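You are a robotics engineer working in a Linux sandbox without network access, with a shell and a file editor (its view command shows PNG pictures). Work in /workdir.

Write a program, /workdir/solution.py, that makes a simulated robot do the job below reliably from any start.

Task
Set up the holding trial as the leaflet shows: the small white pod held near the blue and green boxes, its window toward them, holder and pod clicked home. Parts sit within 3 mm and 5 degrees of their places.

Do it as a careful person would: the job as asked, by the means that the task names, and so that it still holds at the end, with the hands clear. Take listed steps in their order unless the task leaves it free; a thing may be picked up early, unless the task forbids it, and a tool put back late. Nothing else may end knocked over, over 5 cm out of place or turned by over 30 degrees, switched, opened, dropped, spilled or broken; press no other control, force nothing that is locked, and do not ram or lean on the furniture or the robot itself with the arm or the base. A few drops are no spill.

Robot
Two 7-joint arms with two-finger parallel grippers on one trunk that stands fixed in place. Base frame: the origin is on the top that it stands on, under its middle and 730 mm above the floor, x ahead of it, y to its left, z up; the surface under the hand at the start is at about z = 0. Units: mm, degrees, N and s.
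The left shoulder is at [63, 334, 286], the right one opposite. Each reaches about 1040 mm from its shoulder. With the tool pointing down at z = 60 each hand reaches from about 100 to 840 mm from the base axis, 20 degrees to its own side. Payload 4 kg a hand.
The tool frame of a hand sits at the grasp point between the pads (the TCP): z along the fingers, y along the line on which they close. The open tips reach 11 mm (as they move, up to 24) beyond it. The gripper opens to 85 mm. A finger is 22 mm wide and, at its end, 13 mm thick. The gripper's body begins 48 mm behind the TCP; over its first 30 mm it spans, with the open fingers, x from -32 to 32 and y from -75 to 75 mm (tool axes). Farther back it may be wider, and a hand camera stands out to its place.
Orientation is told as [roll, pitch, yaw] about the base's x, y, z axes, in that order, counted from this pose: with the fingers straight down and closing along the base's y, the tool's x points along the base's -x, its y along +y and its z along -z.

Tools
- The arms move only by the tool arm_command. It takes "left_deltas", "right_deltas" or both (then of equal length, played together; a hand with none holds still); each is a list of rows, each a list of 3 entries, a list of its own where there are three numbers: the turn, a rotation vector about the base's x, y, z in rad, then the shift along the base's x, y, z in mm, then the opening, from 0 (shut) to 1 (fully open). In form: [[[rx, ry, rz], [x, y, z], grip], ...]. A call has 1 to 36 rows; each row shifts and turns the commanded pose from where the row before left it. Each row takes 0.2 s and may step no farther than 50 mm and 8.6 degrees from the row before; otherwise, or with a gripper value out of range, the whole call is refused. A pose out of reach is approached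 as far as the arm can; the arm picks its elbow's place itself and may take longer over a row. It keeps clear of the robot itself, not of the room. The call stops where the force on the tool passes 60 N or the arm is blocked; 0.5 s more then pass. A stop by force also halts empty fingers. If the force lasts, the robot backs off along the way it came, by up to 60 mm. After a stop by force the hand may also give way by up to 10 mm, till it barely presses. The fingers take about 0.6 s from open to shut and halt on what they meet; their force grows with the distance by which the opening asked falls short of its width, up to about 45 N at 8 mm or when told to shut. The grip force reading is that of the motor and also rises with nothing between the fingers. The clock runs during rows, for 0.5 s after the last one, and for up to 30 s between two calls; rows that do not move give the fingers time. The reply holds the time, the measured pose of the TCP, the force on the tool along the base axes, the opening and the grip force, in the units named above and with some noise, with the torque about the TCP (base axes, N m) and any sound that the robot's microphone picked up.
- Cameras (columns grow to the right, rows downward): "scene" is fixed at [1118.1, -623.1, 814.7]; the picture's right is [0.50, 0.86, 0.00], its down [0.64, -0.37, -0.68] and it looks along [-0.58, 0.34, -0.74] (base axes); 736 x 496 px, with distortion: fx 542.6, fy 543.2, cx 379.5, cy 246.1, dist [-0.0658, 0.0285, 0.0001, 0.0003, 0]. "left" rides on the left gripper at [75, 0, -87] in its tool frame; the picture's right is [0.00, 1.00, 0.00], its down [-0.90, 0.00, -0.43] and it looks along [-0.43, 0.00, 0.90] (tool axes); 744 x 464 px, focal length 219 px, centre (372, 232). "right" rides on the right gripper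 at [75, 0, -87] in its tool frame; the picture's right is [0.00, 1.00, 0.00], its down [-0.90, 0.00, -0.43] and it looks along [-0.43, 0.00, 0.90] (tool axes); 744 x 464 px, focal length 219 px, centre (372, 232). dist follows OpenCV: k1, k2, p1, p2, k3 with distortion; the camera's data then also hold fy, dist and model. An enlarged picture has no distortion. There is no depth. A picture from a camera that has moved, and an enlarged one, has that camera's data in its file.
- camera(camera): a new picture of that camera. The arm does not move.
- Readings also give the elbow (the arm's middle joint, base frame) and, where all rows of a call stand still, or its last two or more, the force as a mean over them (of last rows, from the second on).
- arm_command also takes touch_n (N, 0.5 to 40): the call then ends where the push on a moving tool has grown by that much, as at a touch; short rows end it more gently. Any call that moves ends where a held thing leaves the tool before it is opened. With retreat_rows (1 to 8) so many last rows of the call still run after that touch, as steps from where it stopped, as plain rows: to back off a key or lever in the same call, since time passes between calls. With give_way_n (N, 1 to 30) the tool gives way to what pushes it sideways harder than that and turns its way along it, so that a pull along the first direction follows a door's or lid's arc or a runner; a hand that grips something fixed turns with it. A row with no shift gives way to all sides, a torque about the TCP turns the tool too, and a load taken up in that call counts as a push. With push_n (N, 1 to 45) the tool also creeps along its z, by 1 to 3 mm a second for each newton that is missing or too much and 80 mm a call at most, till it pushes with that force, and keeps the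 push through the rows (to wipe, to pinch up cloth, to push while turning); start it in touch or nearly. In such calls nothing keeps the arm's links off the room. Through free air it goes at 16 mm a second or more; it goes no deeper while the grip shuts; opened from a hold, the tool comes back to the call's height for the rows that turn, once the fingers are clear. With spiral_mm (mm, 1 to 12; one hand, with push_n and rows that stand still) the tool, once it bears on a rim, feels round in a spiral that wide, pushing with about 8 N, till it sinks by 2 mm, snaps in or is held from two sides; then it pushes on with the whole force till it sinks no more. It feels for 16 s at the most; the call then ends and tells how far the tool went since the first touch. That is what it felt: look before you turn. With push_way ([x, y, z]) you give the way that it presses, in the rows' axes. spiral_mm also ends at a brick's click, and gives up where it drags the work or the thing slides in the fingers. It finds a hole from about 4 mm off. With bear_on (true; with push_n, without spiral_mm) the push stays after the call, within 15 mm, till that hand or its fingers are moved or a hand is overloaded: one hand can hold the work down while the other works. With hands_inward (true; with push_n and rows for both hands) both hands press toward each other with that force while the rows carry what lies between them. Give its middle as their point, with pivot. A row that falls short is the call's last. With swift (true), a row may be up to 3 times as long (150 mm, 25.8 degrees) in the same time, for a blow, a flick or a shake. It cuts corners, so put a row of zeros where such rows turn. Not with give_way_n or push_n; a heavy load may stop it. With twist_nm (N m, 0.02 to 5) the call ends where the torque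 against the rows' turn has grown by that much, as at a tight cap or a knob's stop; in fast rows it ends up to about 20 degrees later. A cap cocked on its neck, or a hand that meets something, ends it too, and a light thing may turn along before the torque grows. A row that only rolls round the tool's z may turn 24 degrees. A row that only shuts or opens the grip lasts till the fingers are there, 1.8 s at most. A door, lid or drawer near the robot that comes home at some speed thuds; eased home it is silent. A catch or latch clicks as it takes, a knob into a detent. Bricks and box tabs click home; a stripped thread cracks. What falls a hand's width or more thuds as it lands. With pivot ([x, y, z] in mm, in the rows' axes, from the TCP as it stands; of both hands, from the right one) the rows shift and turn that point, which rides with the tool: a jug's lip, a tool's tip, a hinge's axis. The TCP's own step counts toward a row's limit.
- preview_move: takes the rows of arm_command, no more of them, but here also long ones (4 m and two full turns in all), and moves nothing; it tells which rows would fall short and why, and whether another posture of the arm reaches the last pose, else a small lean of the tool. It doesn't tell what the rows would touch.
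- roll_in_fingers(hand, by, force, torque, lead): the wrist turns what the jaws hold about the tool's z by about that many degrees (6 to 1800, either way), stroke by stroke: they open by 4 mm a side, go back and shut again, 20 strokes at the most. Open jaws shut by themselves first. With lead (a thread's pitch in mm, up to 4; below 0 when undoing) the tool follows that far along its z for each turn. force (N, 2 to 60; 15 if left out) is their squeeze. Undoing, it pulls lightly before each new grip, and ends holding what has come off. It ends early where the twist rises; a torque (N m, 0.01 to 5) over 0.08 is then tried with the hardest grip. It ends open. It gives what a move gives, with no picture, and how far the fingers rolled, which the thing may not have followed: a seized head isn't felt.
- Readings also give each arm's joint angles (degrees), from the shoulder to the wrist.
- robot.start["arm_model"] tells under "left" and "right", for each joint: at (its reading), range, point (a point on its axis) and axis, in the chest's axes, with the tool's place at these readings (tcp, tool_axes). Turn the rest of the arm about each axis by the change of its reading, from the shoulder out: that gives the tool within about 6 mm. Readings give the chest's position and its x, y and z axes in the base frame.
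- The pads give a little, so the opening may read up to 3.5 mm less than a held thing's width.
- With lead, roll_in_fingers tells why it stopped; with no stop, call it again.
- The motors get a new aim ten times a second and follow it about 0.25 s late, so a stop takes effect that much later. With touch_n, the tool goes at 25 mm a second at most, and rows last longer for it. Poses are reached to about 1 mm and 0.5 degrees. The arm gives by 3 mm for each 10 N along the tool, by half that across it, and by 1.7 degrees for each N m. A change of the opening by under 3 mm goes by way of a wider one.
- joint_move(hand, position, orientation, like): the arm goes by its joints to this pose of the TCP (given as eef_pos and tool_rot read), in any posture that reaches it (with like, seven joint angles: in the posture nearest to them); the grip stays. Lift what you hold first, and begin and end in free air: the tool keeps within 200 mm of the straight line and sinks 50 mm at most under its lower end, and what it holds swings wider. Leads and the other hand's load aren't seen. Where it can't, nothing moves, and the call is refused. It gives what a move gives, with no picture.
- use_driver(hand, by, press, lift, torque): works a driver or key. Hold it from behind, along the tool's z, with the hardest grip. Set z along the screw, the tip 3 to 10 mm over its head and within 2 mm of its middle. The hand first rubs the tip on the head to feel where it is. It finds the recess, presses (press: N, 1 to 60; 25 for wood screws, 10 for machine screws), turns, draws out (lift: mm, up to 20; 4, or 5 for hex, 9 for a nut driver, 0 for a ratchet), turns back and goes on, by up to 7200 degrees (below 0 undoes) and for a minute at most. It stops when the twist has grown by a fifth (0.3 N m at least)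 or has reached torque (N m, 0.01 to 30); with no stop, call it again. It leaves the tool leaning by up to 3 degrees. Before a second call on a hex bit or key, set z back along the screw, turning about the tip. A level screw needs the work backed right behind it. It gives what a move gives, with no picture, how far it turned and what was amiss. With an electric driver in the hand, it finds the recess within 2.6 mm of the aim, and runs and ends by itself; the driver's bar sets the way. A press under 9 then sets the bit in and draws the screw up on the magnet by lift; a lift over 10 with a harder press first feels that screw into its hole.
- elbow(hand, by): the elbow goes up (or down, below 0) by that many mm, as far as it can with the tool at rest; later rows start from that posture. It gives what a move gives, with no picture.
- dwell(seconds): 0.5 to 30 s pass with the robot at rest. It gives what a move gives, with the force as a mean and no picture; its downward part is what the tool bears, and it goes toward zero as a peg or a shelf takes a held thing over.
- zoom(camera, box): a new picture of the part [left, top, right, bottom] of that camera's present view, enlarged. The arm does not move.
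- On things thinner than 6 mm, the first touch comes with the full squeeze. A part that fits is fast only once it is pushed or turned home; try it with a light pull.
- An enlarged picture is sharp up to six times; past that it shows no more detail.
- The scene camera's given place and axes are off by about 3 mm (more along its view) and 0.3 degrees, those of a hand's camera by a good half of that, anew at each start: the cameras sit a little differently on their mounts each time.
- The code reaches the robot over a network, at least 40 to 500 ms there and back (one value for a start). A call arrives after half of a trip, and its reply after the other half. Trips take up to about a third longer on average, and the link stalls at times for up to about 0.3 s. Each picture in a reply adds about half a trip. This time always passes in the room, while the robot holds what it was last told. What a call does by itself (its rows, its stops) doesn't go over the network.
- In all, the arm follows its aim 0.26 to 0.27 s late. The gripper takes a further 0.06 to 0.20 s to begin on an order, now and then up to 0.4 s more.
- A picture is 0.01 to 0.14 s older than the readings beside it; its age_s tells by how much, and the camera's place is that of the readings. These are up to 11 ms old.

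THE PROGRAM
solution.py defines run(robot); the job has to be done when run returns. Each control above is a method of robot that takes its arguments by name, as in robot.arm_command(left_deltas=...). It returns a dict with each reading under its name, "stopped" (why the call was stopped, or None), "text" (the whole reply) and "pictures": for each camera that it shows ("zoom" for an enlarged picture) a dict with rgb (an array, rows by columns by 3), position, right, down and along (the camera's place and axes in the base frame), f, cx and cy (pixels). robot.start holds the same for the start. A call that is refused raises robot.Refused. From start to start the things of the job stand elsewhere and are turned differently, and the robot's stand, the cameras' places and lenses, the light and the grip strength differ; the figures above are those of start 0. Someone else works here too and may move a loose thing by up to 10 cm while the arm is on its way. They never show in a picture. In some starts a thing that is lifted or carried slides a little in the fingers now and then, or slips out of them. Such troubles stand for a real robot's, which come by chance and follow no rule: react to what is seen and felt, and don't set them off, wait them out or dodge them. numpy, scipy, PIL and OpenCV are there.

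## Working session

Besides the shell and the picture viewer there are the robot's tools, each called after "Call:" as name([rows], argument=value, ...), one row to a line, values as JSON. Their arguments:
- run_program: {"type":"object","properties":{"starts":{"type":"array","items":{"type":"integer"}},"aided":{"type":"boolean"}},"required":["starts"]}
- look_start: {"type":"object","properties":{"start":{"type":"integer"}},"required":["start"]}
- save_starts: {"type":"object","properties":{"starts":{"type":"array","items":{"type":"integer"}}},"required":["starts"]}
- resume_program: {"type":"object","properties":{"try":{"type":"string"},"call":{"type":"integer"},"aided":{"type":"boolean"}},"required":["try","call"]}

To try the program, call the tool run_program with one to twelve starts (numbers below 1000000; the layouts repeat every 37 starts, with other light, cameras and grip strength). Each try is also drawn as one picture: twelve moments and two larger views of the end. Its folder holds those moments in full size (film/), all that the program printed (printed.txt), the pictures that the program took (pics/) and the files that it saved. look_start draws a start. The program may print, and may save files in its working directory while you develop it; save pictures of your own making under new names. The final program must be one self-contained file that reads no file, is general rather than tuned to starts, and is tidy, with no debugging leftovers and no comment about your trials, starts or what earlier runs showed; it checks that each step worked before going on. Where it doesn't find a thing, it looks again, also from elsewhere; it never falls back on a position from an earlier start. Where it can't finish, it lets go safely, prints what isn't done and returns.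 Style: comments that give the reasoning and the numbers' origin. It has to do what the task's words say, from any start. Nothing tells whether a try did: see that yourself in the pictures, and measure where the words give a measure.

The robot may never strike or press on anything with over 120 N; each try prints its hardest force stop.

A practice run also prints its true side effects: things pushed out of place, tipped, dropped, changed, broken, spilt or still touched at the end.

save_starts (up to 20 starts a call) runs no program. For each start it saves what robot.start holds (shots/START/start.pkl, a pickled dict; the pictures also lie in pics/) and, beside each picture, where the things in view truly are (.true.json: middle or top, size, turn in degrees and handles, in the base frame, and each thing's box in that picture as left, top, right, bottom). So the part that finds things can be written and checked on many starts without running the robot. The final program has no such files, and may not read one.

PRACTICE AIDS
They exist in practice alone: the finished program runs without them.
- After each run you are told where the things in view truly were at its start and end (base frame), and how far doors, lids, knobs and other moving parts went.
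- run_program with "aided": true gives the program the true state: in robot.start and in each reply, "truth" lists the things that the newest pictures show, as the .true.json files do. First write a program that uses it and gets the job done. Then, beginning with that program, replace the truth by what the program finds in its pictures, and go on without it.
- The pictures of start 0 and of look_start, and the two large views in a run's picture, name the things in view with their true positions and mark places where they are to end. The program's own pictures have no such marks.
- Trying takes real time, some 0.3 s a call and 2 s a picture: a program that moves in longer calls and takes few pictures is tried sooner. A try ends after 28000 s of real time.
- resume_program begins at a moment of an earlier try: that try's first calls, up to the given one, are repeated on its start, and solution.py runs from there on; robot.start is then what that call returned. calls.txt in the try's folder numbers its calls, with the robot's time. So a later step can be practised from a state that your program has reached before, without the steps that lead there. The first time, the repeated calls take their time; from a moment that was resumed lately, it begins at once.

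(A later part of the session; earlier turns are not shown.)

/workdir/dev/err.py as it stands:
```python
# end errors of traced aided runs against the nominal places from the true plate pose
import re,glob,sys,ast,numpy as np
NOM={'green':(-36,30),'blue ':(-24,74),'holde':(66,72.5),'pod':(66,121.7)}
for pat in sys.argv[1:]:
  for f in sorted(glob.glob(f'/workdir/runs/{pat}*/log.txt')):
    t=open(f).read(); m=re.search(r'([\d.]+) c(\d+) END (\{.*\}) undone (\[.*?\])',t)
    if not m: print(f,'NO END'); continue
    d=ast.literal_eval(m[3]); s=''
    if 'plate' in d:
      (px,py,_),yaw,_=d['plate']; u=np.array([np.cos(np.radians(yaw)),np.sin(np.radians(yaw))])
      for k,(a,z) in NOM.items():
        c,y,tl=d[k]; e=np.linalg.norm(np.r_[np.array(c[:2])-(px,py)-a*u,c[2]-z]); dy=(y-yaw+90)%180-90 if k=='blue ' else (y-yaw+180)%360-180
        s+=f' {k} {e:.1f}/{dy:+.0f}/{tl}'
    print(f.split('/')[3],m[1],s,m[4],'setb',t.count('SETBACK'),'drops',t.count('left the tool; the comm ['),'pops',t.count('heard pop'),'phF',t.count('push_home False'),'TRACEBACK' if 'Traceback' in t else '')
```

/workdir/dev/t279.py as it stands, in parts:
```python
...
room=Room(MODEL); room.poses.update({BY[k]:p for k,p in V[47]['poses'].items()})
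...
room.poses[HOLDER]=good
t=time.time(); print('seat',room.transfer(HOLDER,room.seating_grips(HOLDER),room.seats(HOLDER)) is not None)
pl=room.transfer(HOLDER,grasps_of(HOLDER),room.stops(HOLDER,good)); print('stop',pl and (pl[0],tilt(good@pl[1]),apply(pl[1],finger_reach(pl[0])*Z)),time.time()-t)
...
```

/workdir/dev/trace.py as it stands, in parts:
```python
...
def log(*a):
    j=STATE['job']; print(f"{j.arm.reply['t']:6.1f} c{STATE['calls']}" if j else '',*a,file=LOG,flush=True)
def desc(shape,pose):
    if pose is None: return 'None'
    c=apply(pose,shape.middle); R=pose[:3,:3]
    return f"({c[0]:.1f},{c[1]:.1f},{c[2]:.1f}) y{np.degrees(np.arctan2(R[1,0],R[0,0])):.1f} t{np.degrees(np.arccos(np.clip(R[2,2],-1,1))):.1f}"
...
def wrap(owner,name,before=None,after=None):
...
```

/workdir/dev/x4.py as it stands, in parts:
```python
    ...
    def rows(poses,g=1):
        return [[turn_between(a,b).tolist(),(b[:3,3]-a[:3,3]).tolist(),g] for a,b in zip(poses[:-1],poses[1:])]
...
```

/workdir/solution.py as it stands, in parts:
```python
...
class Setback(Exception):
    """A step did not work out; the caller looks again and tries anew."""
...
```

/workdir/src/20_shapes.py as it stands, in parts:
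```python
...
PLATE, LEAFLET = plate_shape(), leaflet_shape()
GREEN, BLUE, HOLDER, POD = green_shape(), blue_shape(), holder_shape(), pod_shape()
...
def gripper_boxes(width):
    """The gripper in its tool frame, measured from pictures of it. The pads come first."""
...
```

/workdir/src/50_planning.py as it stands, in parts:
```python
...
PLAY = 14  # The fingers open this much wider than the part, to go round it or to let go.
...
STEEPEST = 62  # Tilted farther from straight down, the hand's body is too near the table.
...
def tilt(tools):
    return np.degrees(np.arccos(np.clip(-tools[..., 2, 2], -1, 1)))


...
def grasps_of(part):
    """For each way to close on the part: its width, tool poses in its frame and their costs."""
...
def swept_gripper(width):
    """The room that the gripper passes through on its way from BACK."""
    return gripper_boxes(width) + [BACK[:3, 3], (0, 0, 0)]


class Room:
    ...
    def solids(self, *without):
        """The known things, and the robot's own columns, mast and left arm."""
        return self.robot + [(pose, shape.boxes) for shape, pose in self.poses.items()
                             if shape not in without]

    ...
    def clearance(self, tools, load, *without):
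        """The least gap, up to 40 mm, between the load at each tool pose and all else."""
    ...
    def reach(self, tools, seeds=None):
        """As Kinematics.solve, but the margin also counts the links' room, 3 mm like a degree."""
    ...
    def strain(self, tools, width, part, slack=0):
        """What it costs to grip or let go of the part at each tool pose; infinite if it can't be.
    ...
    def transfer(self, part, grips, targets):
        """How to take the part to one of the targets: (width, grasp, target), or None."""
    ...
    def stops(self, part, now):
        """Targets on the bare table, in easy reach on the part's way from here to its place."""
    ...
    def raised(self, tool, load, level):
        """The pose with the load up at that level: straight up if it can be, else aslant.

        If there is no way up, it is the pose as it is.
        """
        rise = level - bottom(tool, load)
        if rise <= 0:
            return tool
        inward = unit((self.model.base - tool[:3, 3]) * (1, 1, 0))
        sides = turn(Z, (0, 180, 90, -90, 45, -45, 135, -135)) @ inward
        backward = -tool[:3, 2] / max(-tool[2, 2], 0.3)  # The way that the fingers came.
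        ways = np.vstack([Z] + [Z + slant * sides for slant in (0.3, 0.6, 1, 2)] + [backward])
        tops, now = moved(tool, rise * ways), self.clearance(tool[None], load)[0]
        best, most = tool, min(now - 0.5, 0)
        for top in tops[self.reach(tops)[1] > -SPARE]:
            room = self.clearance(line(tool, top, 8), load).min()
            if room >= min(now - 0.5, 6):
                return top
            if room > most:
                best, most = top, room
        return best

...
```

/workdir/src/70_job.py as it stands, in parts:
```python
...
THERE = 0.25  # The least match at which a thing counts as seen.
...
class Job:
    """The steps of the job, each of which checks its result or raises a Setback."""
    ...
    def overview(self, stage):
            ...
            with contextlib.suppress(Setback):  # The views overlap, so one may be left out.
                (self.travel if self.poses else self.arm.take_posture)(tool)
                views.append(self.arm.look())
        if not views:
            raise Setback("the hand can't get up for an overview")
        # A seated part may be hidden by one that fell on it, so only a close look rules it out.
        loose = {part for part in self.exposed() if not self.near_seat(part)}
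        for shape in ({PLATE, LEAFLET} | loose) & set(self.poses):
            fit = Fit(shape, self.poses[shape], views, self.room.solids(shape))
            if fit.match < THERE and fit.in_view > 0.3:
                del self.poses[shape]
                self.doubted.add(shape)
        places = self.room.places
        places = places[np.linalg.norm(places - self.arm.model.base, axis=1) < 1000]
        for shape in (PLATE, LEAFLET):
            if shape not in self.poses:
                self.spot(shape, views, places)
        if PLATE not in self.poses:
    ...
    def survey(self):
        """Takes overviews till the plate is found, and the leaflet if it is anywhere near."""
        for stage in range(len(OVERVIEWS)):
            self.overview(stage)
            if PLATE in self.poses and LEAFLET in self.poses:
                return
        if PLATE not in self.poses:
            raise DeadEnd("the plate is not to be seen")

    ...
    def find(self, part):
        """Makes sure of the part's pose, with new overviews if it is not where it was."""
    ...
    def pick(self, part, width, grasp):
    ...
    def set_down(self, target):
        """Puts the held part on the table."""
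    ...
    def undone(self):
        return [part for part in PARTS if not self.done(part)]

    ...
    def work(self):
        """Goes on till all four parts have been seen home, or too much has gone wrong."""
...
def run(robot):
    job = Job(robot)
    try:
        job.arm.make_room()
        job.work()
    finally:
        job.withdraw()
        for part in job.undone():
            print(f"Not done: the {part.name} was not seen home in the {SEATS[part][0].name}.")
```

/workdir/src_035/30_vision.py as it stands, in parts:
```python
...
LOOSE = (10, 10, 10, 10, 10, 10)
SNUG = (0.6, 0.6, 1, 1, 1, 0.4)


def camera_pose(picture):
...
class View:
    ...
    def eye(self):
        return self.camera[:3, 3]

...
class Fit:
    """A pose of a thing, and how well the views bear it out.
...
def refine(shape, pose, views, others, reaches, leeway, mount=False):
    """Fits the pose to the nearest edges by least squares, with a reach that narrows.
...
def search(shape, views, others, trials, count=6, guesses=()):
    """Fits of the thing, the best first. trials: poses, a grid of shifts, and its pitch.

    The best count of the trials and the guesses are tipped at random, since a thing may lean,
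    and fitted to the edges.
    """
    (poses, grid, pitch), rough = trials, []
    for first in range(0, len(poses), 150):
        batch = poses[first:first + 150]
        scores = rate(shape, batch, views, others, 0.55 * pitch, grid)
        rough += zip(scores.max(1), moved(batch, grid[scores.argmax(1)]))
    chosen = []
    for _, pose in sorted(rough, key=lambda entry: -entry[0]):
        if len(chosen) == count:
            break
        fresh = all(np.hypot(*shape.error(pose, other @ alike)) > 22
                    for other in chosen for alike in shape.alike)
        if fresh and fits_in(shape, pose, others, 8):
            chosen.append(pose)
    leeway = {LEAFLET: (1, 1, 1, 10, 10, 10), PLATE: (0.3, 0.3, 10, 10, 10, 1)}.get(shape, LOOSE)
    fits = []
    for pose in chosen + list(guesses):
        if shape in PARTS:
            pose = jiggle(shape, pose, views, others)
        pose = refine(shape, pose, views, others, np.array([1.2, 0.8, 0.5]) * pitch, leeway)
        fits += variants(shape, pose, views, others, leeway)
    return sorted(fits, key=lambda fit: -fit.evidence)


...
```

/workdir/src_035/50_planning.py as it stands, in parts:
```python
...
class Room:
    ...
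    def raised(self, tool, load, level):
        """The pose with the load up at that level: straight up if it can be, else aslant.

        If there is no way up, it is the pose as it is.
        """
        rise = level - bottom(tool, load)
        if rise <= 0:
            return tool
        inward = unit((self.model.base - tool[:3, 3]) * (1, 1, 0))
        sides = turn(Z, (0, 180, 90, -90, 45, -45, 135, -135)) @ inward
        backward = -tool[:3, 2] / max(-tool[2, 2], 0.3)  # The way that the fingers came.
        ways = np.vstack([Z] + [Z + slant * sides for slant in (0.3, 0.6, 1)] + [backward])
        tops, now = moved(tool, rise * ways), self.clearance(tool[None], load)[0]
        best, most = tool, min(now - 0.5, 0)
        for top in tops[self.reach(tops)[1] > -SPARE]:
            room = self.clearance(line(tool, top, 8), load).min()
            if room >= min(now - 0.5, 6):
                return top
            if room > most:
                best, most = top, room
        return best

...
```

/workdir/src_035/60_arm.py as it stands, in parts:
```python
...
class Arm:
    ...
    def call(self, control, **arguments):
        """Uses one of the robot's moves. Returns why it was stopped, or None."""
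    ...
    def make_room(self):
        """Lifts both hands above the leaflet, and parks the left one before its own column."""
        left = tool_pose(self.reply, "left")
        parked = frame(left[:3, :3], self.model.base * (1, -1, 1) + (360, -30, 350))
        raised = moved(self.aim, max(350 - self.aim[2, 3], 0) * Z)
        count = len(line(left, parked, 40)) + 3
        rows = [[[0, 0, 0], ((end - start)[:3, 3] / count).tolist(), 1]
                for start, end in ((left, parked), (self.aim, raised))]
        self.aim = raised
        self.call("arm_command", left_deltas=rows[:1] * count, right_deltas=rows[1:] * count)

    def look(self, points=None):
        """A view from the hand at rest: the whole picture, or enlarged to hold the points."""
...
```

```bash
cd /workdir && python3 - <<'P'
s=open('dev/t279.py').read()
s=s[:s.index("t=time.time(); print('seat'")]+'''
print('base',MODEL.base, 'holder',desc(HOLDER,good))
for w,gs,cs in grasps_of(HOLDER):
    tools=good@gs; a=tilt(tools)<STEEPEST
    hand=np.concatenate([gripper_boxes(w)[:2], swept_gripper(w+PLAY)])
    rm=room.clearance(tools[a],[(np.eye(4),hand)],HOLDER)
    m=room.reach(tools[a])
    print(w,len(gs),a.sum(),'room ok',(rm>2).sum(),'best room',np.round(rm.max(initial=-99),1),'reach ok',(m[1]>-2.5).sum(),'both',((rm>2)&(m[1]>-2.5)).sum(),'strain',np.isfinite(room.strain(tools,w,HOLDER)).sum())
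    k=(rm>2)
    if k.any(): print('   margins',np.round(np.sort(m[1][k])[::-1][:6],1),np.round(m[0][k][m[1][k].argmax()]),np.round(tilt(tools[a][k][m[1][k].argmax()])))
'''
open('dev/t279b.py','w').write(s)
P
OMP_NUM_THREADS=1 python3 dev/t279b.py
```

```text
old (304.1,-565.4,99.7) yaw 131.3 tilt 60.1 zdir 41 0.47674679007505383
new (306.2,-567.0,99.9) yaw 131.0 tilt 59.8 zdir 41 0.5950676250880258 [ 3.6 -1.3  0.6]
new (305.4,-567.5,97.6) yaw 130.4 tilt 58.8 zdir 40 0.5702971700367678 [6.3 0.3 2.5]
(47, 48) [(np.float64(0.71), 541, '(229.7,-315.2,19.5) yaw 128.7 tilt 86.7 zdir -40', -1.5), (np.float64(0.71), 540, '(229.7,-315.2,19.5) yaw 133.1 tilt 86.7 zdir -39', -1.4)]
base [  60.034 -330.112    0.   ] holder (229.7,-315.2,19.5) yaw 128.7 tilt 86.7 zdir -40
35.0 1884 0 room ok 0 best room -99.0 reach ok 0 both 0 strain 0
45.0 2632 1014 room ok 108 best room 11.4 reach ok 221 both 0 strain 0
   margins [-22.  -22.  -22.1 -22.1 -22.3 -22.3] [ 25.  27.   0. 163. 139.  19. -25.] 13.0
30.0 2112 0 room ok 0 best room -99.0 reach ok 0 both 0 strain 0
30.0 2169 810 room ok 192 best room 21.1 reach ok 71 both 0 strain 0
   margins [-8.6 -8.9 -9.2 -9.4 -9.7 -9.9] [ -4.  27.   0. 150. -28.  20.  -8.] 17.0
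```

```bash
cd /workdir && python3 - <<'P'
p='src/50_planning.py'; s=open(p).read()
s=s.replace("for slant in (0.3, 0.6, 1, 2)]","for slant in (0.3, 0.6, 1)]")
open(p,'w').write(s)
p='src/30_vision.py'; s=open(p).read()
s=s.replace('''SNUG = (0.6, 0.6, 1, 1, 1, 0.4)
''','''SNUG = (0.6, 0.6, 1, 1, 1, 0.4)
UNTURNED = (1, 1, 1, 10, 10, 10)
''')
s=s.replace("leeway = {LEAFLET: (1, 1, 1, 10, 10, 10), PLATE:","leeway = {LEAFLET: UNTURNED, PLATE:")
open(p,'w').write(s)
p='src/70_job.py'; s=open(p).read()
s=s.replace('''            fit = Fit(shape, self.poses[shape], views, self.room.solids(shape))
            if fit.match < THERE''','''            pose, others = self.poses[shape], self.room.solids(shape)
            if shape is LEAFLET:  # It is light, so a falling part may have nudged it.
                self.poses[shape] = refine(shape, pose, views, others, (8, 6, 4, 3, 2), UNTURNED)
            fit = Fit(shape, self.poses[shape], views, others)
            if fit.match < THERE''')
open(p,'w').write(s)
P
cat > dev/x11.py <<'P'
# practice only: the holder's first move is by its foot
_step=Job.step
def step(self,part):
    if part is HOLDER and not self.room.tried[HOLDER]:
        self.find(part)
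        if self.undone()[:1]==[part]:
            plan=self.room.transfer(part,grasps_of(part)[2:],self.room.stops(part,self.poses[part]))
            log('FOOT',plan is not None)
            if plan:
                self.pick(part,*plan[:2]); self.set_down(plan[2]); return
    _step(self,part)
Job.step=step
def _ov(r,dt,job,stage):
    if LEAFLET in job.poses: log('  leaflet',desc(LEAFLET,job.poses[LEAFLET]))
wrap(Job,'overview',after=_ov)
P
./build.sh dev/trace.py dev/x11.py
```

```text
1987 solution.py
```

Call:
run_program(starts=[277,287,290,296], aided=true)

```text
start 277: the program ran to its end; ended at 548 s after 265 calls; force stops 0; side effects: none; picture: runs/036_start277/film.png
truly, at the start (base frame, mm): green trial box middle [744.0, -519.0, 21.0], turned 31.0 degrees; blue trial box middle [617.0, -554.0, 31.0], turned 86.0 degrees; pod holder middle [409.0, -307.0, 17.0], turned -62.0 degrees; small white pod middle [631.0, -231.0, 30.0], turned -99.0 degrees; leaflet middle [331.0, -527.0, 133.0], turned 140.0 degrees; parts mat middle [375.0, -180.0, 2.0], turned 118.0 degrees; trial plate middle [590.0, -357.0, 17.0], turned 135.0 degrees
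truly, at the end (base frame, mm): green trial box middle [616.0, -383.0, 30.0], turned 135.0 degrees; blue trial box middle [608.0, -374.0, 74.0], turned -45.0 degrees; pod holder middle [543.0, -310.0, 73.0], turned 135.0 degrees; small white pod middle [543.0, -310.0, 122.0], turned 135.0 degrees; trial plate middle [590.0, -357.0, 17.0], turned 135.0 degrees; parts mat middle [375.0, -180.0, 2.0], turned 118.0 degrees; leaflet middle [331.0, -527.0, 133.0], turned 140.0 degrees

start 287: the program ran to its end; ended at 571 s after 267 calls; force stops 0; side effects: none; picture: runs/036_start287/film.png
truly, at the start (base frame, mm): green trial box middle [866.0, -494.0, 21.0], turned 65.0 degrees; blue trial box middle [697.0, -626.0, 31.0], turned 60.0 degrees; pod holder middle [496.0, -367.0, 17.0], turned 119.0 degrees; small white pod middle [519.0, -193.0, 34.0], turned 4.0 degrees; leaflet middle [360.0, -568.0, 133.0], turned 140.0 degrees; parts mat middle [523.0, -231.0, 2.0], turned 111.0 degrees; trial plate middle [661.0, -428.0, 17.0], turned 135.0 degrees
truly, at the end (base frame, mm): green trial box middle [687.0, -454.0, 30.0], turned 135.0 degrees; blue trial box middle [678.0, -445.0, 74.0], turned -45.0 degrees; pod holder middle [615.0, -381.0, 73.0], turned 135.0 degrees; small white pod middle [616.0, -382.0, 123.0], turned 135.0 degrees; trial plate middle [661.0, -428.0, 17.0], turned 135.0 degrees; parts mat middle [523.0, -231.0, 2.0], turned 111.0 degrees; leaflet middle [360.0, -568.0, 133.0], turned 140.0 degrees

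start 290: the program ran to its end; ended at 678 s after 325 calls; force stops 0; side effects: none; picture: runs/036_start290/film.png
truly, at the start (base frame, mm): green trial box middle [794.0, -453.0, 21.0], turned 66.0 degrees; blue trial box middle [703.0, -614.0, 31.0], turned 44.0 degrees; pod holder middle [421.0, -281.0, 21.0], turned -131.0 degrees; small white pod middle [484.0, -126.0, 34.0], turned -19.0 degrees; leaflet middle [339.0, -521.0, 133.0], turned 134.0 degrees; parts mat middle [386.0, -153.0, 2.0], turned 133.0 degrees; trial plate middle [590.0, -357.0, 17.0], turned 135.0 degrees
truly, at the end (base frame, mm): green trial box middle [616.0, -383.0, 30.0], turned 135.0 degrees; blue trial box middle [607.0, -375.0, 74.0], turned -45.0 degrees; pod holder middle [543.0, -310.0, 73.0], turned 135.0 degrees; small white pod middle [544.0, -311.0, 122.0], turned 135.0 degrees; trial plate middle [590.0, -357.0, 17.0], turned 135.0 degrees; leaflet middle [339.0, -521.0, 133.0], turned 134.0 degrees; parts mat middle [386.0, -153.0, 2.0], turned 133.0 degrees
Setback: the part has slipped out of the fingers

start 296: the program ran to its end; ended at 865 s after 440 calls; force stops 0; side effects: none; picture: runs/036_start296/film.png
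truly, at the start (base frame, mm): green trial box middle [679.0, -628.0, 21.0], turned -26.0 degrees; blue trial box middle [534.0, -555.0, 31.0], turned -162.0 degrees; pod holder middle [298.0, -176.0, 17.0], turned 91.0 degrees; small white pod middle [516.0, -119.0, 14.0], turned -149.0 degrees; leaflet middle [345.0, -588.0, 133.0], turned 136.0 degrees; parts mat middle [400.0, -221.0, 2.0], turned 136.0 degrees; trial plate middle [590.0, -357.0, 17.0], turned 135.0 degrees
truly, at the end (base frame, mm): green trial box middle [616.0, -382.0, 30.0], turned 135.0 degrees; blue trial box middle [607.0, -374.0, 74.0], turned 135.0 degrees; pod holder middle [544.0, -311.0, 73.0], turned 135.0 degrees; small white pod middle [545.0, -312.0, 123.0], turned 135.0 degrees; trial plate middle [590.0, -357.0, 17.0], turned 135.0 degrees; parts mat middle [400.0, -221.0, 2.0], turned 136.0 degrees; leaflet middle [345.0, -588.0, 133.0], turned 136.0 degrees
Setback: the part has slipped out of the fingers
```

```bash
cd /workdir; for d in runs/036_*; do echo $d; grep -v "press aim\|posture fix" $d/log.txt | grep -B1 -A9 "FOOT" | cut -c1-220; grep "  leaflet" $d/log.txt; done; python3 dev/err.py 036
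```

```text
runs/036_start277
 271.6 c122   transfer w30 tilt 38->50 tip [-5.  0. 20.] to (369.9,-192.0,56.5) y90.0 t0.0 q [[-16, 48, 0, 107, -31, 58, 159], [-22, 51, 0, 128, -68, 50, -1]] 1s
 271.6 c122 FOOT True
 291.6 c129   confirm holde v26 m0.47 iv0.40 moved [0.4 0.1] (409.3,-307.2,16.9) y-65.3 t87.8 T(409, -307, 17) y-62 t88
 300.2 c135   hold v27 m0.62 change [0.2 0.1 0.2] [ 0.1 -0.1 -0. ] (409.1,-307.9,45.1) y-65.2 t87.6 T(409, -308, 45) y-61 t88 2s
 314.5 c137     SHORT [-0.5  0.2 -4.2] [ 370. -214.   51.] [ -1.3  51.5  27.8 129.2 -73.5  71.1   4.6] 62  right_elbow: [392.4, -345.1, 543.1] right joints allow a turn about the tool's z of: [180.0, -320.0] chest positi
 316.9 c140   hold v28 m0.67 change [-0.   0.1  0. ] [ 0.  -0.1  0. ] (369.0,-192.2,72.6) y89.8 t0.1 T(369, -192, 73) y90 t0 2s
 318.4 c142     arm_command {'touch_n': 3} heard None stopped in row 8 : the force on the tool changed by as muc [371.4, -215.6, 39.5] w 30.1 
 325.3 c144 STEP holder
 345.6 c156   search holde v[29, 30] m0.74 e853 iv1.3 (371.4,-193.1,60.5) y89.7 t0.2 T(372, -193, 61) y90 t0 rival m0.35 e458  4s
 345.6 c156   transfer w45 tilt 0->0 tip [ 0.  0. 71.] to (543.4,-310.0,72.5) y134.8 t0.0 q [[24, 24, 0, 123, 0, 33, -114], [2, 36, 0, 95, 0, 49, -47]] 1s
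 368.4 c163   confirm holde v31 m0.82 iv0.54 moved [0.5 0.3] (371.4,-192.8,60.8) y89.8 t0.1 T(372, -193, 61) y90 t0
  40.1 c13   leaflet (307.2,-554.4,99.0) y140.7 t60.4
runs/036_start287
 293.7 c124   transfer w30 tilt 38->50 tip [ 5.  0. 20.] to (370.1,-248.0,56.5) y90.0 t0.0 q [[-20, 56, 0, 84, -25, 72, 153], [48, 55, 0, 103, 34, 67, 16]] 0s
 293.7 c124 FOOT True
 312.3 c131   confirm holde v26 m0.79 iv0.39 moved [0.5 0.3] (496.6,-367.5,17.9) y112.5 t87.8 T(496, -367, 17) y119 t88
 322.0 c137   hold v27 m0.62 change [ 0.1 -0.1  0.2] [-0.1 -0.1 -0. ] (496.9,-367.0,47.5) y112.4 t87.6 T(497, -367, 47) y120 t88 2s
 332.5 c141   hold v28 m0.65 change [ 2.3 -0.1  4.5] [ 0.   2.9 -0. ] (370.6,-249.3,69.8) y90.0 t3.1 T(371, -249, 70) y90 t3 2s
 334.5 c143     arm_command {'touch_n': 3} heard None stopped in row 11 : the force on the tool changed by as mu [371.2, -225.2, 38.7] w 29.8 
 342.4 c145 STEP holder
 363.8 c157   search holde v[29, 30] m0.82 e939 iv1.3 (371.3,-247.7,56.7) y89.8 t0.3 T(371, -248, 57) y90 t0 rival m0.31 e483  4s
 363.8 c157   transfer w45 tilt 0->0 tip [ 0.  0. 71.] to (614.1,-381.0,72.5) y135.0 t0.0 q [[14, 23, 0, 127, 0, 30, 76], [-5, 44, 0, 79, 0, 57, 140]] 1s
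 385.5 c165   confirm holde v31 m0.82 iv0.51 moved [0.5 0.9] (370.9,-247.9,56.8) y90.0 t0.7 T(371, -248, 57) y90 t0
 395.5 c171   hold v32 m0.79 change [0.2 0.  0.1] [-0.1  0.2 -0. ] (370.7,-248.5,87.1) y89.9 t0.4 T(371, -248, 87) y90 t0 2s
  41.9 c13   leaflet (335.1,-596.9,96.4) y139.1 t59.7
runs/036_start290
 413.2 c181   transfer w30 tilt 44->40 tip [  0. -12.  14.] to (305.9,-87.8,56.5) y60.0 t0.0 q [[-8, 54, 0, 94, -23, 73, -17], [16, 51, 0, 104, -32, 60, 159]] 1s
 413.2 c181 FOOT True
 427.8 c187   confirm holde v34 m0.65 iv0.52 moved [0.1 0.3] (421.5,-281.2,21.0) y-131.2 t83.9 T(421, -281, 21) y-131 t84
 436.6 c193   hold v35 m0.76 change [ 0.3 -0.2 -0.3] [-0.  -0.1 -0. ] (422.5,-281.5,50.5) y-131.0 t84.1 T(422, -281, 50) y-131 t84 2s
 449.2 c197   hold v36 m0.80 change [1.2 0.1 1.6] [ 0.1 -2.1  0. ] (304.4,-86.9,78.1) y60.0 t2.0 T(304, -87, 78) y60 t2 2s
 450.9 c199     arm_command {'touch_n': 3} heard None stopped in row 12 : the force on the tool changed by as mu [330.0, -101.9, 31.9] w 29.7 
 458.7 c201 STEP holder
 480.6 c213   search holde v[37, 38] m0.77 e900 iv1.2 (306.3,-87.6,56.5) y59.9 t0.5 T(306, -88, 57) y60 t0 rival m0.29 e407  4s
 480.6 c213   transfer w45 tilt 0->0 tip [ 0.  0. 71.] to (543.4,-310.1,72.6) y135.0 t0.0 q [[45, 25, 0, 123, 1, 32, 15], [2, 36, 0, 95, 0, 49, 133]] 1s
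 492.2 c219   confirm holde v39 m0.81 iv0.51 moved [0.6 1.1] (305.9,-88.0,56.7) y59.9 t0.7 T(306, -88, 57) y60 t0
 501.5 c225   hold v40 m0.74 change [ 0.   0.1 -0.1] [-0.3  0.1  0. ] (305.7,-88.5,87.1) y60.1 t0.6 T(306, -88, 87) y60 t0 2s
  41.0 c13   leaflet (310.6,-545.4,97.1) y133.2 t59.4
 220.7 c89   leaflet (311.2,-545.7,97.0) y133.4 t59.3
runs/036_start296
 416.0 c199   transfer w30 tilt 48->40 tip [-4.  0. 21.] to (217.7,23.7,56.5) y150.0 t0.0 q [[57, 53, 0, 109, 27, 64, 13], [35, 48, 0, 111, -48, 52, 155]] 1s
 416.0 c199 FOOT True
 437.0 c206   confirm holde v38 m0.82 iv0.54 moved [0.5 0.8] (298.1,-175.3,16.9) y93.7 t87.7 T(298, -176, 17) y91 t88
 445.7 c212   hold v39 m0.76 change [ 0.2 -0.  -0.2] [-0.   0.   0.1] (297.4,-175.2,46.2) y93.0 t87.6 T(298, -176, 46) y92 t88 2s
 456.0 c216   hold v40 m0.79 change [-0. -0. -0.] [-0.  -0.   0.1] (217.0,21.8,76.2) y149.7 t0.1 T(217, 22, 76) y150 t0 2s
 457.6 c218     arm_command {'touch_n': 3} heard None stopped in row 11 : the force on the tool changed by as mu [233.7, 12.5, 38.3] w 30.1 
 464.9 c220 STEP holder
 483.3 c231   search holde v[41, 42] m0.76 e930 iv1.4 (216.6,22.1,55.9) y149.4 t0.2 T(217, 22, 57) y150 t0 rival m0.35 e475  3s
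 483.3 c231   transfer w45 tilt 0->0 tip [ 0.  0. 71.] to (543.3,-310.1,72.6) y135.0 t0.0 q [[66, 28, 0, 115, 0, 37, 83], [2, 36, 0, 95, 0, 49, 133]] 0s
 497.7 c238   confirm holde v43 m0.82 iv0.51 moved [0.7 0.6] (217.0,21.8,56.3) y149.7 t0.6 T(217, 22, 57) y150 t0
 506.8 c244   hold v44 m0.77 change [ 0.1 -0.2 -0.2] [0.  0.2 0.1] (217.3,21.6,86.3) y149.8 t0.4 T(217, 22, 86) y150 t0 2s
  39.7 c13   leaflet (320.5,-614.7,100.7) y135.5 t59.8
 277.9 c125   leaflet (318.2,-614.3,97.9) y135.9 t59.2
036_start277 548.1  green 0.8/+0/0 blue  1.0/+0/0 holde 0.7/+0/0 pod 0.6/+0/0 [] setb 0 drops 0 pops 0 phF 0 
036_start287 570.5  green 0.8/+0/0 blue  0.0/+0/0 holde 0.9/+0/1 pod 2.2/+0/1 [] setb 0 drops 0 pops 0 phF 0 
036_start290 678.4  green 0.8/+0/0 blue  1.0/+0/0 holde 0.7/+0/0 pod 1.0/+0/0 [] setb 1 drops 1 pops 0 phF 0 
036_start296 864.8  green 0.7/+0/0 blue  0.0/+0/0 holde 1.1/+0/1 pod 2.7/+0/1 [] setb 1 drops 1 pops 1 phF 0 
```

```bash
cd /workdir && grep -v "posture fix" runs/036_start296/log.txt | awk '/^ 506/{c++} c>=1' | cut -c1-200; grep calibrated runs/036_start296/log.txt; cat dev/err.py
```

```text
 506.8 c244   hold v44 m0.77 change [ 0.1 -0.2 -0.2] [0.  0.2 0.1] (217.3,21.6,86.3) y149.8 t0.4 T(217, 22, 86) y150 t0 2s
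 515.6 c247   hold v45 m0.77 change [ 0.4 -0.  -0.1] [-0.   0.4 -0. ] (543.1,-309.2,109.1) y135.2 t0.3 T(543, -309, 109) y135 t0 2s
 517.1 c249   confirm plate v46 m0.74 iv0.27 moved [1.3 0.1] (589.3,-356.3,17.1) y135.0 t0.1 T(590, -357, 17) y135 t0
 518.4 c251     arm_command {'touch_n': 5} heard None stopped in row 16 : the force on the tool changed by as mu [543.0, -309.2, 126.4] w 44.8 
 522.2 c252     arm_command {'push_n': 8, 'spiral_mm': 3} heard None stopped in row 3 : it sank and bears again, or is held fro [543.1, -307.9, 115.6] w 44.8 [-0.2, 1.0, -5.4]
 526.5 c254   hold v47 m0.75 change [ 0.2 -0.1 -0.1] [0.1 0.1 0. ] (543.2,-309.0,78.6) y135.1 t1.0 T(543, -309, 78) y135 t1 2s
 528.9 c256      press aim [0. 0. 6.] tool [-0.2  0.2  5.9] rot [-0.1  0.   0.1] F [-0.4, 0.0, 0.6] snap False
 529.9 c257      press aim [ 0.2 -0.1  4. ] tool [-0.2  0.2  5.9] rot [-0.1  0.   0.1] F [-1.3, -0.7, 3.9] snap False
 530.9 c258      press aim [ 0.3 -0.2  2. ] tool [ 0.6 -0.   5.7] rot [-0.   0.4  0.1] F [-3.1, 1.1, 8.3] snap False
 531.9 c259      press aim [-0.1 -0.2 -0. ] tool [ 0.7 -0.1  5.3] rot [-0.1  0.2  0.1] F [-2.5, -0.9, 8.7] snap False
 532.9 c260      press aim [-0.6 -0.1 -2. ] tool [ 0.4 -0.2  4.6] rot [-0.2 -0.1  0.1] F [-2.1, -0.1, 11.4] snap False
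 533.9 c261      press aim [-0.8  0.  -4. ] tool [ 0.9 -0.6  4.1] rot [-0.2 -0.1  0.1] F [-2.7, -0.3, 13.9] snap False
 534.9 c262      press aim [-1.5  0.5 -4.6] tool [ 1.2 -0.7  3.8] rot [-0.2 -0.2  0.1] F [-2.4, -0.4, 14.1] snap False
 535.9 c263      press aim [-2.3  1.  -5.2] tool [ 1.  -0.3  3.5] rot [-0.4 -0.4  0.1] F [-2.0, -1.7, 15.1] snap False
 535.9 c264     arm_command {} heard snap None [543.3, -309.9, 110.6] w 44.8 
 536.9 c264      press aim [-3.   1.2 -5.8] tool [ 0.2 -0.2  1. ] rot [-0.3 -0.8  0.1] F [0.8, -1.7, 10.6] snap True
 537.9 c265      press aim [ 0.2 -0.2  1. ] tool [ 0.1 -0.2  0.9] rot [-0.3 -0.8  0.1] F [-1.4, 0.3, 1.0] snap True
 537.9 c265   push_home True snapped True err place [1.1 0.8] F [-1.4, 0.3, 1.0]
 543.6 c269   confirm holde v48 m0.81 iv0.49 moved [0.8 0.6] (543.4,-310.7,73.2) y135.1 t0.6 T(544, -310, 74) y135 t1
 543.6 c269 STEP pod
 569.4 c281   search pod v[49, 50] m0.70 e470 iv1.4 (516.5,-119.3,14.2) y31.7 t89.6 T(516, -119, 14) y-149 t90 rival m0.42 e232  4s
 569.4 c281   transfer: none 1 0s
 569.4 c281   transfer w38 tilt 30->60 tip [ 2. -0. 16.] to (433.7,-184.3,30.0) y-90.0 t0.0 q [[26, 65, 0, 55, 2, 89, 4], [49, 68, 0, 77, 35, 88, -158]] 1s
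 592.2 c287   confirm pod v51 m0.62 iv0.70 moved [0.6 0.7] (516.4,-118.8,13.9) y-111.8 t90.3 T(516, -119, 14) y-149 t90
 600.5 c293   hold v52 m0.64 change [-0.5 -0.2  0.1] [ 0.1 -0.   0.3] (515.9,-118.4,43.9) y-136.0 t90.3 T(516, -119, 44) y-103 t90 1s
 611.4 c297   hold v53 m0.72 change [ 1.4 -0.   1.5] [ 0.4 -1.4 -0.2] (434.5,-186.8,49.8) y-89.5 t1.3 T(434, -187, 49) y-89 t1 1s
 613.0 c299     arm_command {'touch_n': 3} heard None stopped in row 5 : the force on the tool changed by as muc [434.1, -165.9, 41.1] w 38.0 
 619.5 c301 STEP pod
 639.6 c312   search pod v[54, 55] m0.65 e561 iv1.5 (433.5,-186.1,34.5) y-90.2 t0.3 T(433, -186, 34) y-90 t0 rival m0.54 e407  4s
 639.6 c312   transfer w38 tilt 0->1 tip [-10.  -0.  28.] to (544.1,-311.2,122.4) y135.1 t0.6 q [[22, 35, 0, 113, 0, 32, -112], [1, 34, 0, 91, 0, 55, 134]] 1s
 655.9 c319   confirm pod v56 m0.53 iv0.41 moved [0.6 0.2] (433.9,-186.6,34.5) y-90.3 t0.4 T(433, -186, 34) y-90 t0
 665.1 c325   hold v57 m0.72 change [-0.2 -0.3  0.2] [ 0.2 -0.  -0. ] (434.4,-186.0,64.4) y-90.5 t0.2 T(434, -186, 64) y-90 t0 1s
 683.6 c330   hold v58 m0.70 change [0.1 0.  3.5] [-0.3 -3.   0. ] (544.2,-312.0,174.7) y135.0 t2.5 T(545, -312, 174) y135 t3 2s
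 685.2 c332   confirm holde v59 m0.59 iv0.18 moved [0.2 0.1] (543.3,-310.6,73.3) y135.0 t0.6 T(544, -310, 74) y135 t1
 686.6 c334     arm_command {'touch_n': 5} heard snap None [553.1, -319.7, 149.8] w 37.9 
 694.4 c335     arm_command {'touch_n': 5} heard None stopped in row 4 : the force on the tool changed by as muc [553.3, -319.9, 149.4] w 37.9 
 696.7 c337   hold v60 m0.59 change [-0. -0. -0.] [-0.1  0.1  0.1] (544.2,-311.3,123.9) y135.2 t0.9 T(545, -311, 123) y135 t1 2s
 699.2 c339      press aim [0.  0.  1.4] tool [ 0.3 -0.2  1.4] rot [0.2 0.2 0.1] F [-1.7, 2.5, -0.3] snap True
 700.2 c340      press aim [-0.2  0.1 -0.6] tool [ 0.2 -0.2  1.4] rot [0.2 0.1 0.1] F [-1.0, 2.7, 4.4] snap True
 701.2 c341      press aim [-0.3  0.3 -2.6] tool [ 0.5 -0.4  1.3] rot [0.2 0.1 0.1] F [-1.9, 0.8, 7.1] snap True
 702.0 c342      press aim [ 0.5 -0.4  1.3] tool [ 1.  -1.5  1.2] rot [0.4 0.3 0.1] F [-0.4, 2.2, -0.8] snap True
 702.0 c342   push_home True snapped True err place [3.2 1.1] F [-0.4, 2.2, -0.8]
 707.9 c346   confirm pod v61 m0.71 iv0.35 moved [1.7 0.2] (545.1,-312.6,122.9) y135.3 t0.6 T(545, -312, 123) y135 t1
 707.9 c346 STEP pod
 740.7 c363 STEP blue box
 757.9 c374 STEP pod
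 771.8 c384   transfer w38 tilt 2->1 tip [-10.   0.  28.] to (544.1,-311.2,122.4) y135.1 t0.6 q [[0, 35, 0, 90, -1, 57, -44], [1, 34, 0, 91, 0, 55, -46]] 1s
 786.0 c390   confirm pod v69 m0.83 iv0.61 moved [0.4 0.6] (545.4,-312.4,123.7) y135.3 t1.0 T(545, -312, 123) y135 t1
 792.9 c394     arm_command {} heard pop None [553.5, -320.0, 175.8] w 37.9 
 795.1 c396   hold v70 m0.71 change [-0.1 -0.3  0.2] [-0.1 -0.2  0. ] (545.6,-311.6,153.8) y135.6 t1.2 T(545, -312, 154) y135 t1 2s
 799.1 c399   hold v71 m0.75 change [-0.1 -0.1  0.1] [ 0.1 -0.   0. ] (545.4,-311.7,178.2) y135.1 t0.6 T(545, -312, 178) y135 t1 1s
 800.6 c401   confirm holde v72 m0.71 iv0.26 moved [0.9 0.7] (544.3,-310.7,73.3) y135.1 t1.1 T(544, -311, 73) y135 t1
 809.8 c404     arm_command {'touch_n': 5} heard snap stopped in row 3 : the force on the tool changed by as muc [552.5, -319.7, 145.5] w 37.9 
 812.0 c406   hold v73 m0.73 change [ 0.  -0.   0.1] [-0.   0.1  0. ] (544.7,-311.4,123.4) y135.1 t0.6 T(544, -312, 123) y135 t1 2s
 814.6 c408      press aim [0.  0.  0.9] tool [ 0.4 -0.3  0.9] rot [ 0.2 -0.1 -0.1] F [0.5, 2.8, -1.9] snap True
 815.6 c409      press aim [-0.3  0.2 -1.1] tool [ 0.5 -0.2  0.9] rot [ 0.2 -0.1 -0.1] F [-1.3, 0.9, 2.2] snap True
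 816.6 c410      press aim [-0.6  0.4 -3.1] tool [ 0.5 -0.2  0.9] rot [ 0.2 -0.1 -0.1] F [0.8, 0.5, 6.8] snap True
 817.5 c411      press aim [ 0.5 -0.2  0.9] tool [ 0.9 -0.4  0.8] rot [ 0.2  0.  -0.1] F [1.1, 0.7, -2.1] snap True
 817.5 c411   push_home True snapped True err place [2.3 0.7] F [1.1, 0.7, -2.1]
 823.4 c415   confirm pod v74 m0.81 iv0.61 moved [1.2 0.3] (545.0,-311.9,122.9) y134.9 t0.4 T(545, -312, 123) y135 t1
 823.4 c415 STEP blue box
 843.5 c427 STEP pod
 864.8 c440 END {'green': ((616, -382, 30), 135.0, 0), 'blue ': ((607, -374, 74), 135.0, 0), 'holde': ((544, -311, 73), 135.0, 1), 'pod': ((545, -312, 123), 135.0, 1), 'leafl': ((345, -588, 133), 136.
 117.6 c35 calibrated [ 73.51   0.87 -87.66] (590.3,-357.1,17.1) y135.0 t0.0 T(590, -357, 17) y135 t0
# end errors of traced aided runs against the nominal places from the true plate pose
import re,glob,sys,ast,numpy as np
NOM={'green':(-36,30),'blue ':(-24,74),'holde':(66,72.5),'pod':(66,121.7)}
for pat in sys.argv[1:]:
  for f in sorted(glob.glob(f'/workdir/runs/{pat}*/log.txt')):
    t=open(f).read(); m=re.search(r'([\d.]+) c(\d+) END (\{.*\}) undone (\[.*?\])',t)
    if not m: print(f,'NO END'); continue
    d=ast.literal_eval(m[3]); s=''
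    if 'plate' in d:
      (px,py,_),yaw,_=d['plate']; u=np.array([np.cos(np.radians(yaw)),np.sin(np.radians(yaw))])
      for k,(a,z) in NOM.items():
        c,y,tl=d[k]; e=np.linalg.norm(np.r_[np.array(c[:2])-(px,py)-a*u,c[2]-z]); dy=(y-yaw+90)%180-90 if k=='blue ' else (y-yaw+180)%360-180
        s+=f' {k} {e:.1f}/{dy:+.0f}/{tl}'
    print(f.split('/')[3],m[1],s,m[4],'setb',t.count('SETBACK'),'drops',t.count('left the tool; the comm ['),'pops',t.count('heard pop'),'phF',t.count('push_home False'),'TRACEBACK' if 'Traceback' in t else '')
```

```bash
cd /workdir && python3 - <<'P'
p='src/60_arm.py'; s=open(p).read()
s=s.replace('''        self.aim = raised
        self.call("arm_command", left_deltas=rows[:1] * count, right_deltas=rows[1:] * count)
''','''        self.aim = raised
        if self.call("arm_command", left_deltas=rows[:1] * count, right_deltas=rows[1:] * count):
            raise Setback("the hands were stopped on their way up")
''')
open(p,'w').write(s)
p='src/70_job.py'; s=open(p).read()
s=s.replace('''        """Takes overviews till the plate is found, and the leaflet if it is anywhere near."""
''','''        """Takes overviews till the plate is found, and the leaflet if it is anywhere near."""
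        if not self.poses:
            self.arm.make_room()
''')
s=s.replace('''        job.arm.make_room()
        job.work()
''','''        job.work()
''')
open(p,'w').write(s)
P
./build.sh; awk 'length>100{print FILENAME": "FNR}' solution.py; grep -n -i "start [0-9]\|trial\b\|earlier\|debug\|todo\|open(\|truth\|pickle\|practice" solution.py; python3 -m pyflakes solution.py 2>&1 | head; grep -n "#" solution.py | sed 's/^\([0-9]*\):.*#/\1 #/' | cut -c1-120
```

```text
1871 solution.py
1:"""Set up the holding trial as its leaflet shows.
975:        """Places on and against the plate and the earlier parts, where this one may land."""
python3.13: No module named pyflakes
36 # ---------------------------------------------------------------------------- geometry
174 # ------------------------------------------------------------------------------ shapes
175 # Sizes are measured from enlarged pictures. Each part's frame has its origin in the middle
176 # of its underside, z up, and x toward the socket's end of the plate when it is in place.
178 # Edges are rounded by about 1 mm, so they show 0.3 mm inside the sharp box.
290 # It is too long to grip end to end, but the pocket's thick wall can be pinched that way.
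311 # The last 6 mm taper to an edge at the back.
325 # Where the window would be if the pod were turned, it is white.
328 # Its upright edges are less rounded than its lower ones, and those at the top not at all.
355 # The leaflet's steps in their order: what each part goes into, and its origin's place there.
358 # From each seat's rim to its floor.
373 # pad
374 # knuckle
375 # inner link
376 # outer link
379 # palm
380 # body and wrist
381 # box opposite the camera
382 # bracket over the camera
383 # camera
386 # ------------------------------------------------------------------------------ vision
388 # Contrast (log of brightness, over three channels) of an edge that half counts.
391 # Leeways: how far a pose is likely off, in degrees about and then mm along the thing's axes.
423 # In the logarithm a step counts by its ratio, in shade as in light.
446 # Right beside another thing, an edge can't be told from that thing's own.
455 # Or the boxes would hide their own edges.
542 # A faint edge close by beats a strong one at the end of the reach.
588 # The added terms hold down a pose at which next to nothing could be seen.
635 # An edge is good to about 0.3 mm and half a pixel, and five neighbours err alike.
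660 # Its sides may be dark with shade or with the window, but not its top.
662 # The blur, 6 mm, covers the cameras' errors and peaks in the middle of a patch.
755 # 4 mm and 4 pixels.
770 # Degrees about, mm along x, y, z.
800 # -------------------------------------------------------------------------- kinematics
802 # The tool's axes when all three angles read 0.
804 # Joint 1 keeps the arm ahead of the robot's mast.
805 # Joints 4 and 6 keep off the stretched poses, where the arm can't follow a straight line.
806 # Joint 7 keeps off its stops, since near them the robot swings the elbow down sideways.
809 # Degrees from these limits to the nearest true stop.
852 # mm that count like a radian: about the hand's length.
867 # ---------------------------------------------------------------------------- planning
869 # The parts mat is this thick; the fingers treat the whole table as that high.
870 # The empty hand travels above the tallest part, wherever that has been put.
871 # The fingers open this much wider than the part, to go round it or to let go.
872 # From a grasp to where the fingers are clear of the part.
873 # A gripped part first rises this far: out of the deepest hole, 18 mm.
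874 # Tilted farther from straight down, the hand's body is too near the table.
875 # The hand camera's place in the tool frame, by the robot's manual.
877 # A camera that looks straight down, with the top of its picture toward x.
904 # A wide contact holds best, and one in line with the part's middle pushes it straight.
906 # Seen straight along its axis, a part doesn't show how it pivots in the fingers.
909 # A grip at the foot is the last resort.
935 # All that the hand reaches.
936 # At first the table is only known to be where the robot stands.
938 # Places at which a part stands flat.
939 # The grasps so far; a new try prefers others.
966 # The dark mat looks like the floor, so it is told by lying within the outline.
999 # The links are 92 mm thick, and the robot won't move them within 40 mm of itself.
1016 # What stands beside the table is unknown, so the wrist had better stay over it.
1081 # Only ten of the likeliest grasps are checked; chance spreads them out.
1093 # A part that slips out on its way may bounce 130 mm, so the table's edge is shunned.
1103 # Upright is best. Failing that, another face should come down, to get on from there.
1113 # The fingers begin just under the picture's centre, so the thing must be above it.
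1124 # Beside the table there may be a chair or other furniture, which only a high hand clears.
1177 # The way that the fingers came.
1200 # An arm that has got outside the limits has to be let back in.
1207 # --------------------------------------------------------------------------------- arm
1221 # Rows add to the commanded pose, about which the tool wanders by up to 1 mm.
1226 # Whether a catch was last heard to take rather than to let go.
1249 # A row that is out of reach ends a call as a stop does: the next rows start from the tool.
1271 # The arm is a row late; without a pause it cuts the corner.
1276 # The way back is clear, unless the fingers have slid off a part that stuck.
1290 # The commanded pose stays on the line, as far along it as the tool has got.
1297 # The commanded pose has crept on unseen.
1360 # Sharp to 6x.
1365 # The camera doesn't see itself or its bracket, the gripper's last two boxes.
1372 # --------------------------------------------------------------------------------- job
1374 # The least match at which a thing counts as seen.
1375 # The lead in evidence, as mm of edge, that settles which way round a part is.
1376 # More evidence than chance edges give, such as the table's or a shadow's.
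1377 # mm and degrees: inside the task's 3 and 5 by more than a fit errs.
1379 # A smooth run takes ten steps.
1381 # Rounds of overview poses: the bearing from the arm's column, the distance from it, and the
1382 # way that the picture's top points (0 is outward). The fingers hide its lower half, and
1383 # turned sideways it spans the whole reach.
1406 # For each thing, other poses at which the overview may have seen it.
1407 # Where the hand was when it lost a part that is still to be picked up.
1408 # Things that need a close look before they are relied on.
1411 # Whether all has been looked over since the last grip.
1412 # The part in the hand, its pose in the tool frame, and its width between the fingers.
1415 # Getting about
1425 # It only tidies the posture, with the tool at rest.
1441 # Looking
1463 # The views overlap, so one may be left out.
1468 # A seated part may be hidden by one that fell on it, so only a close look rules it out.
1472 # It is light, so a falling part may have nudged it.
1486 # Parts are sought where the hand can get at them: ahead of the mast, clear of the robot.
1494 # Its bounce and someone's shove take it no farther.
1514 # A part may also have stayed in its seat, or halfway in.
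1532 # The plate lies flat on the surface that the base frame starts from.
1556 # A seat hides much of a part but leaves it little play, so that is tried first.
1597 # The held part hides it; then the touch will tell.
1605 # The pads give, so the opening may read up to 3.5 mm less than the part's width.
1623 # The few spots in view say little. A freer fit gains up to 6 % of edges by chance.
1634 # Handling
1639 # Someone may have moved it while the arm was on its way.
1650 # The fingers centre the part and square it; the rest is as the hand came to stand.
1683 # The touch finds the table even if the look fails.
1695 # It may have slid on the way.
1721 # The holes have 0.5 mm of play and no chamfers, less than the arm's own error.
1729 # A catch holds the part as it leans when it takes, so it is first set straight.
1742 # It was never lifted, or it has fallen.
1748 # There is no way to the bare table, so it goes on what is below it.
1757 # The whole
1763 # Its lean shifts the pod, which has another 0.6 mm of play in the cup.
1766 # Seating a part over and over has its own risks, so then less of a margin will do.
1810 # It may lie against this part and hide it.
1813 # The search has shown something else amiss, or this part is home after all.
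1815 # A part that is in this one, or on its seat, has to go first.
```

```bash
cd /workdir && python3 - <<'P'
import ast,re
src=open('solution.py').read(); t=ast.parse(src)
names=set()
for n in ast.walk(t):
    if isinstance(n,(ast.FunctionDef,ast.ClassDef)): names.add(n.name)
    if isinstance(n,ast.Name) and isinstance(n.ctx,ast.Store): names.add(n.id)
    if isinstance(n,ast.Attribute) and isinstance(n.ctx,ast.Store): names.add(n.attr)
    if isinstance(n,ast.alias): names.add((n.asname or n.name).split('.')[0])
print([n for n in names if len(re.findall(r'\b'+n+r'\b',src))<2])
P
cp -r src src_037; cp solution.py final_037.py
```

```text
[]
```

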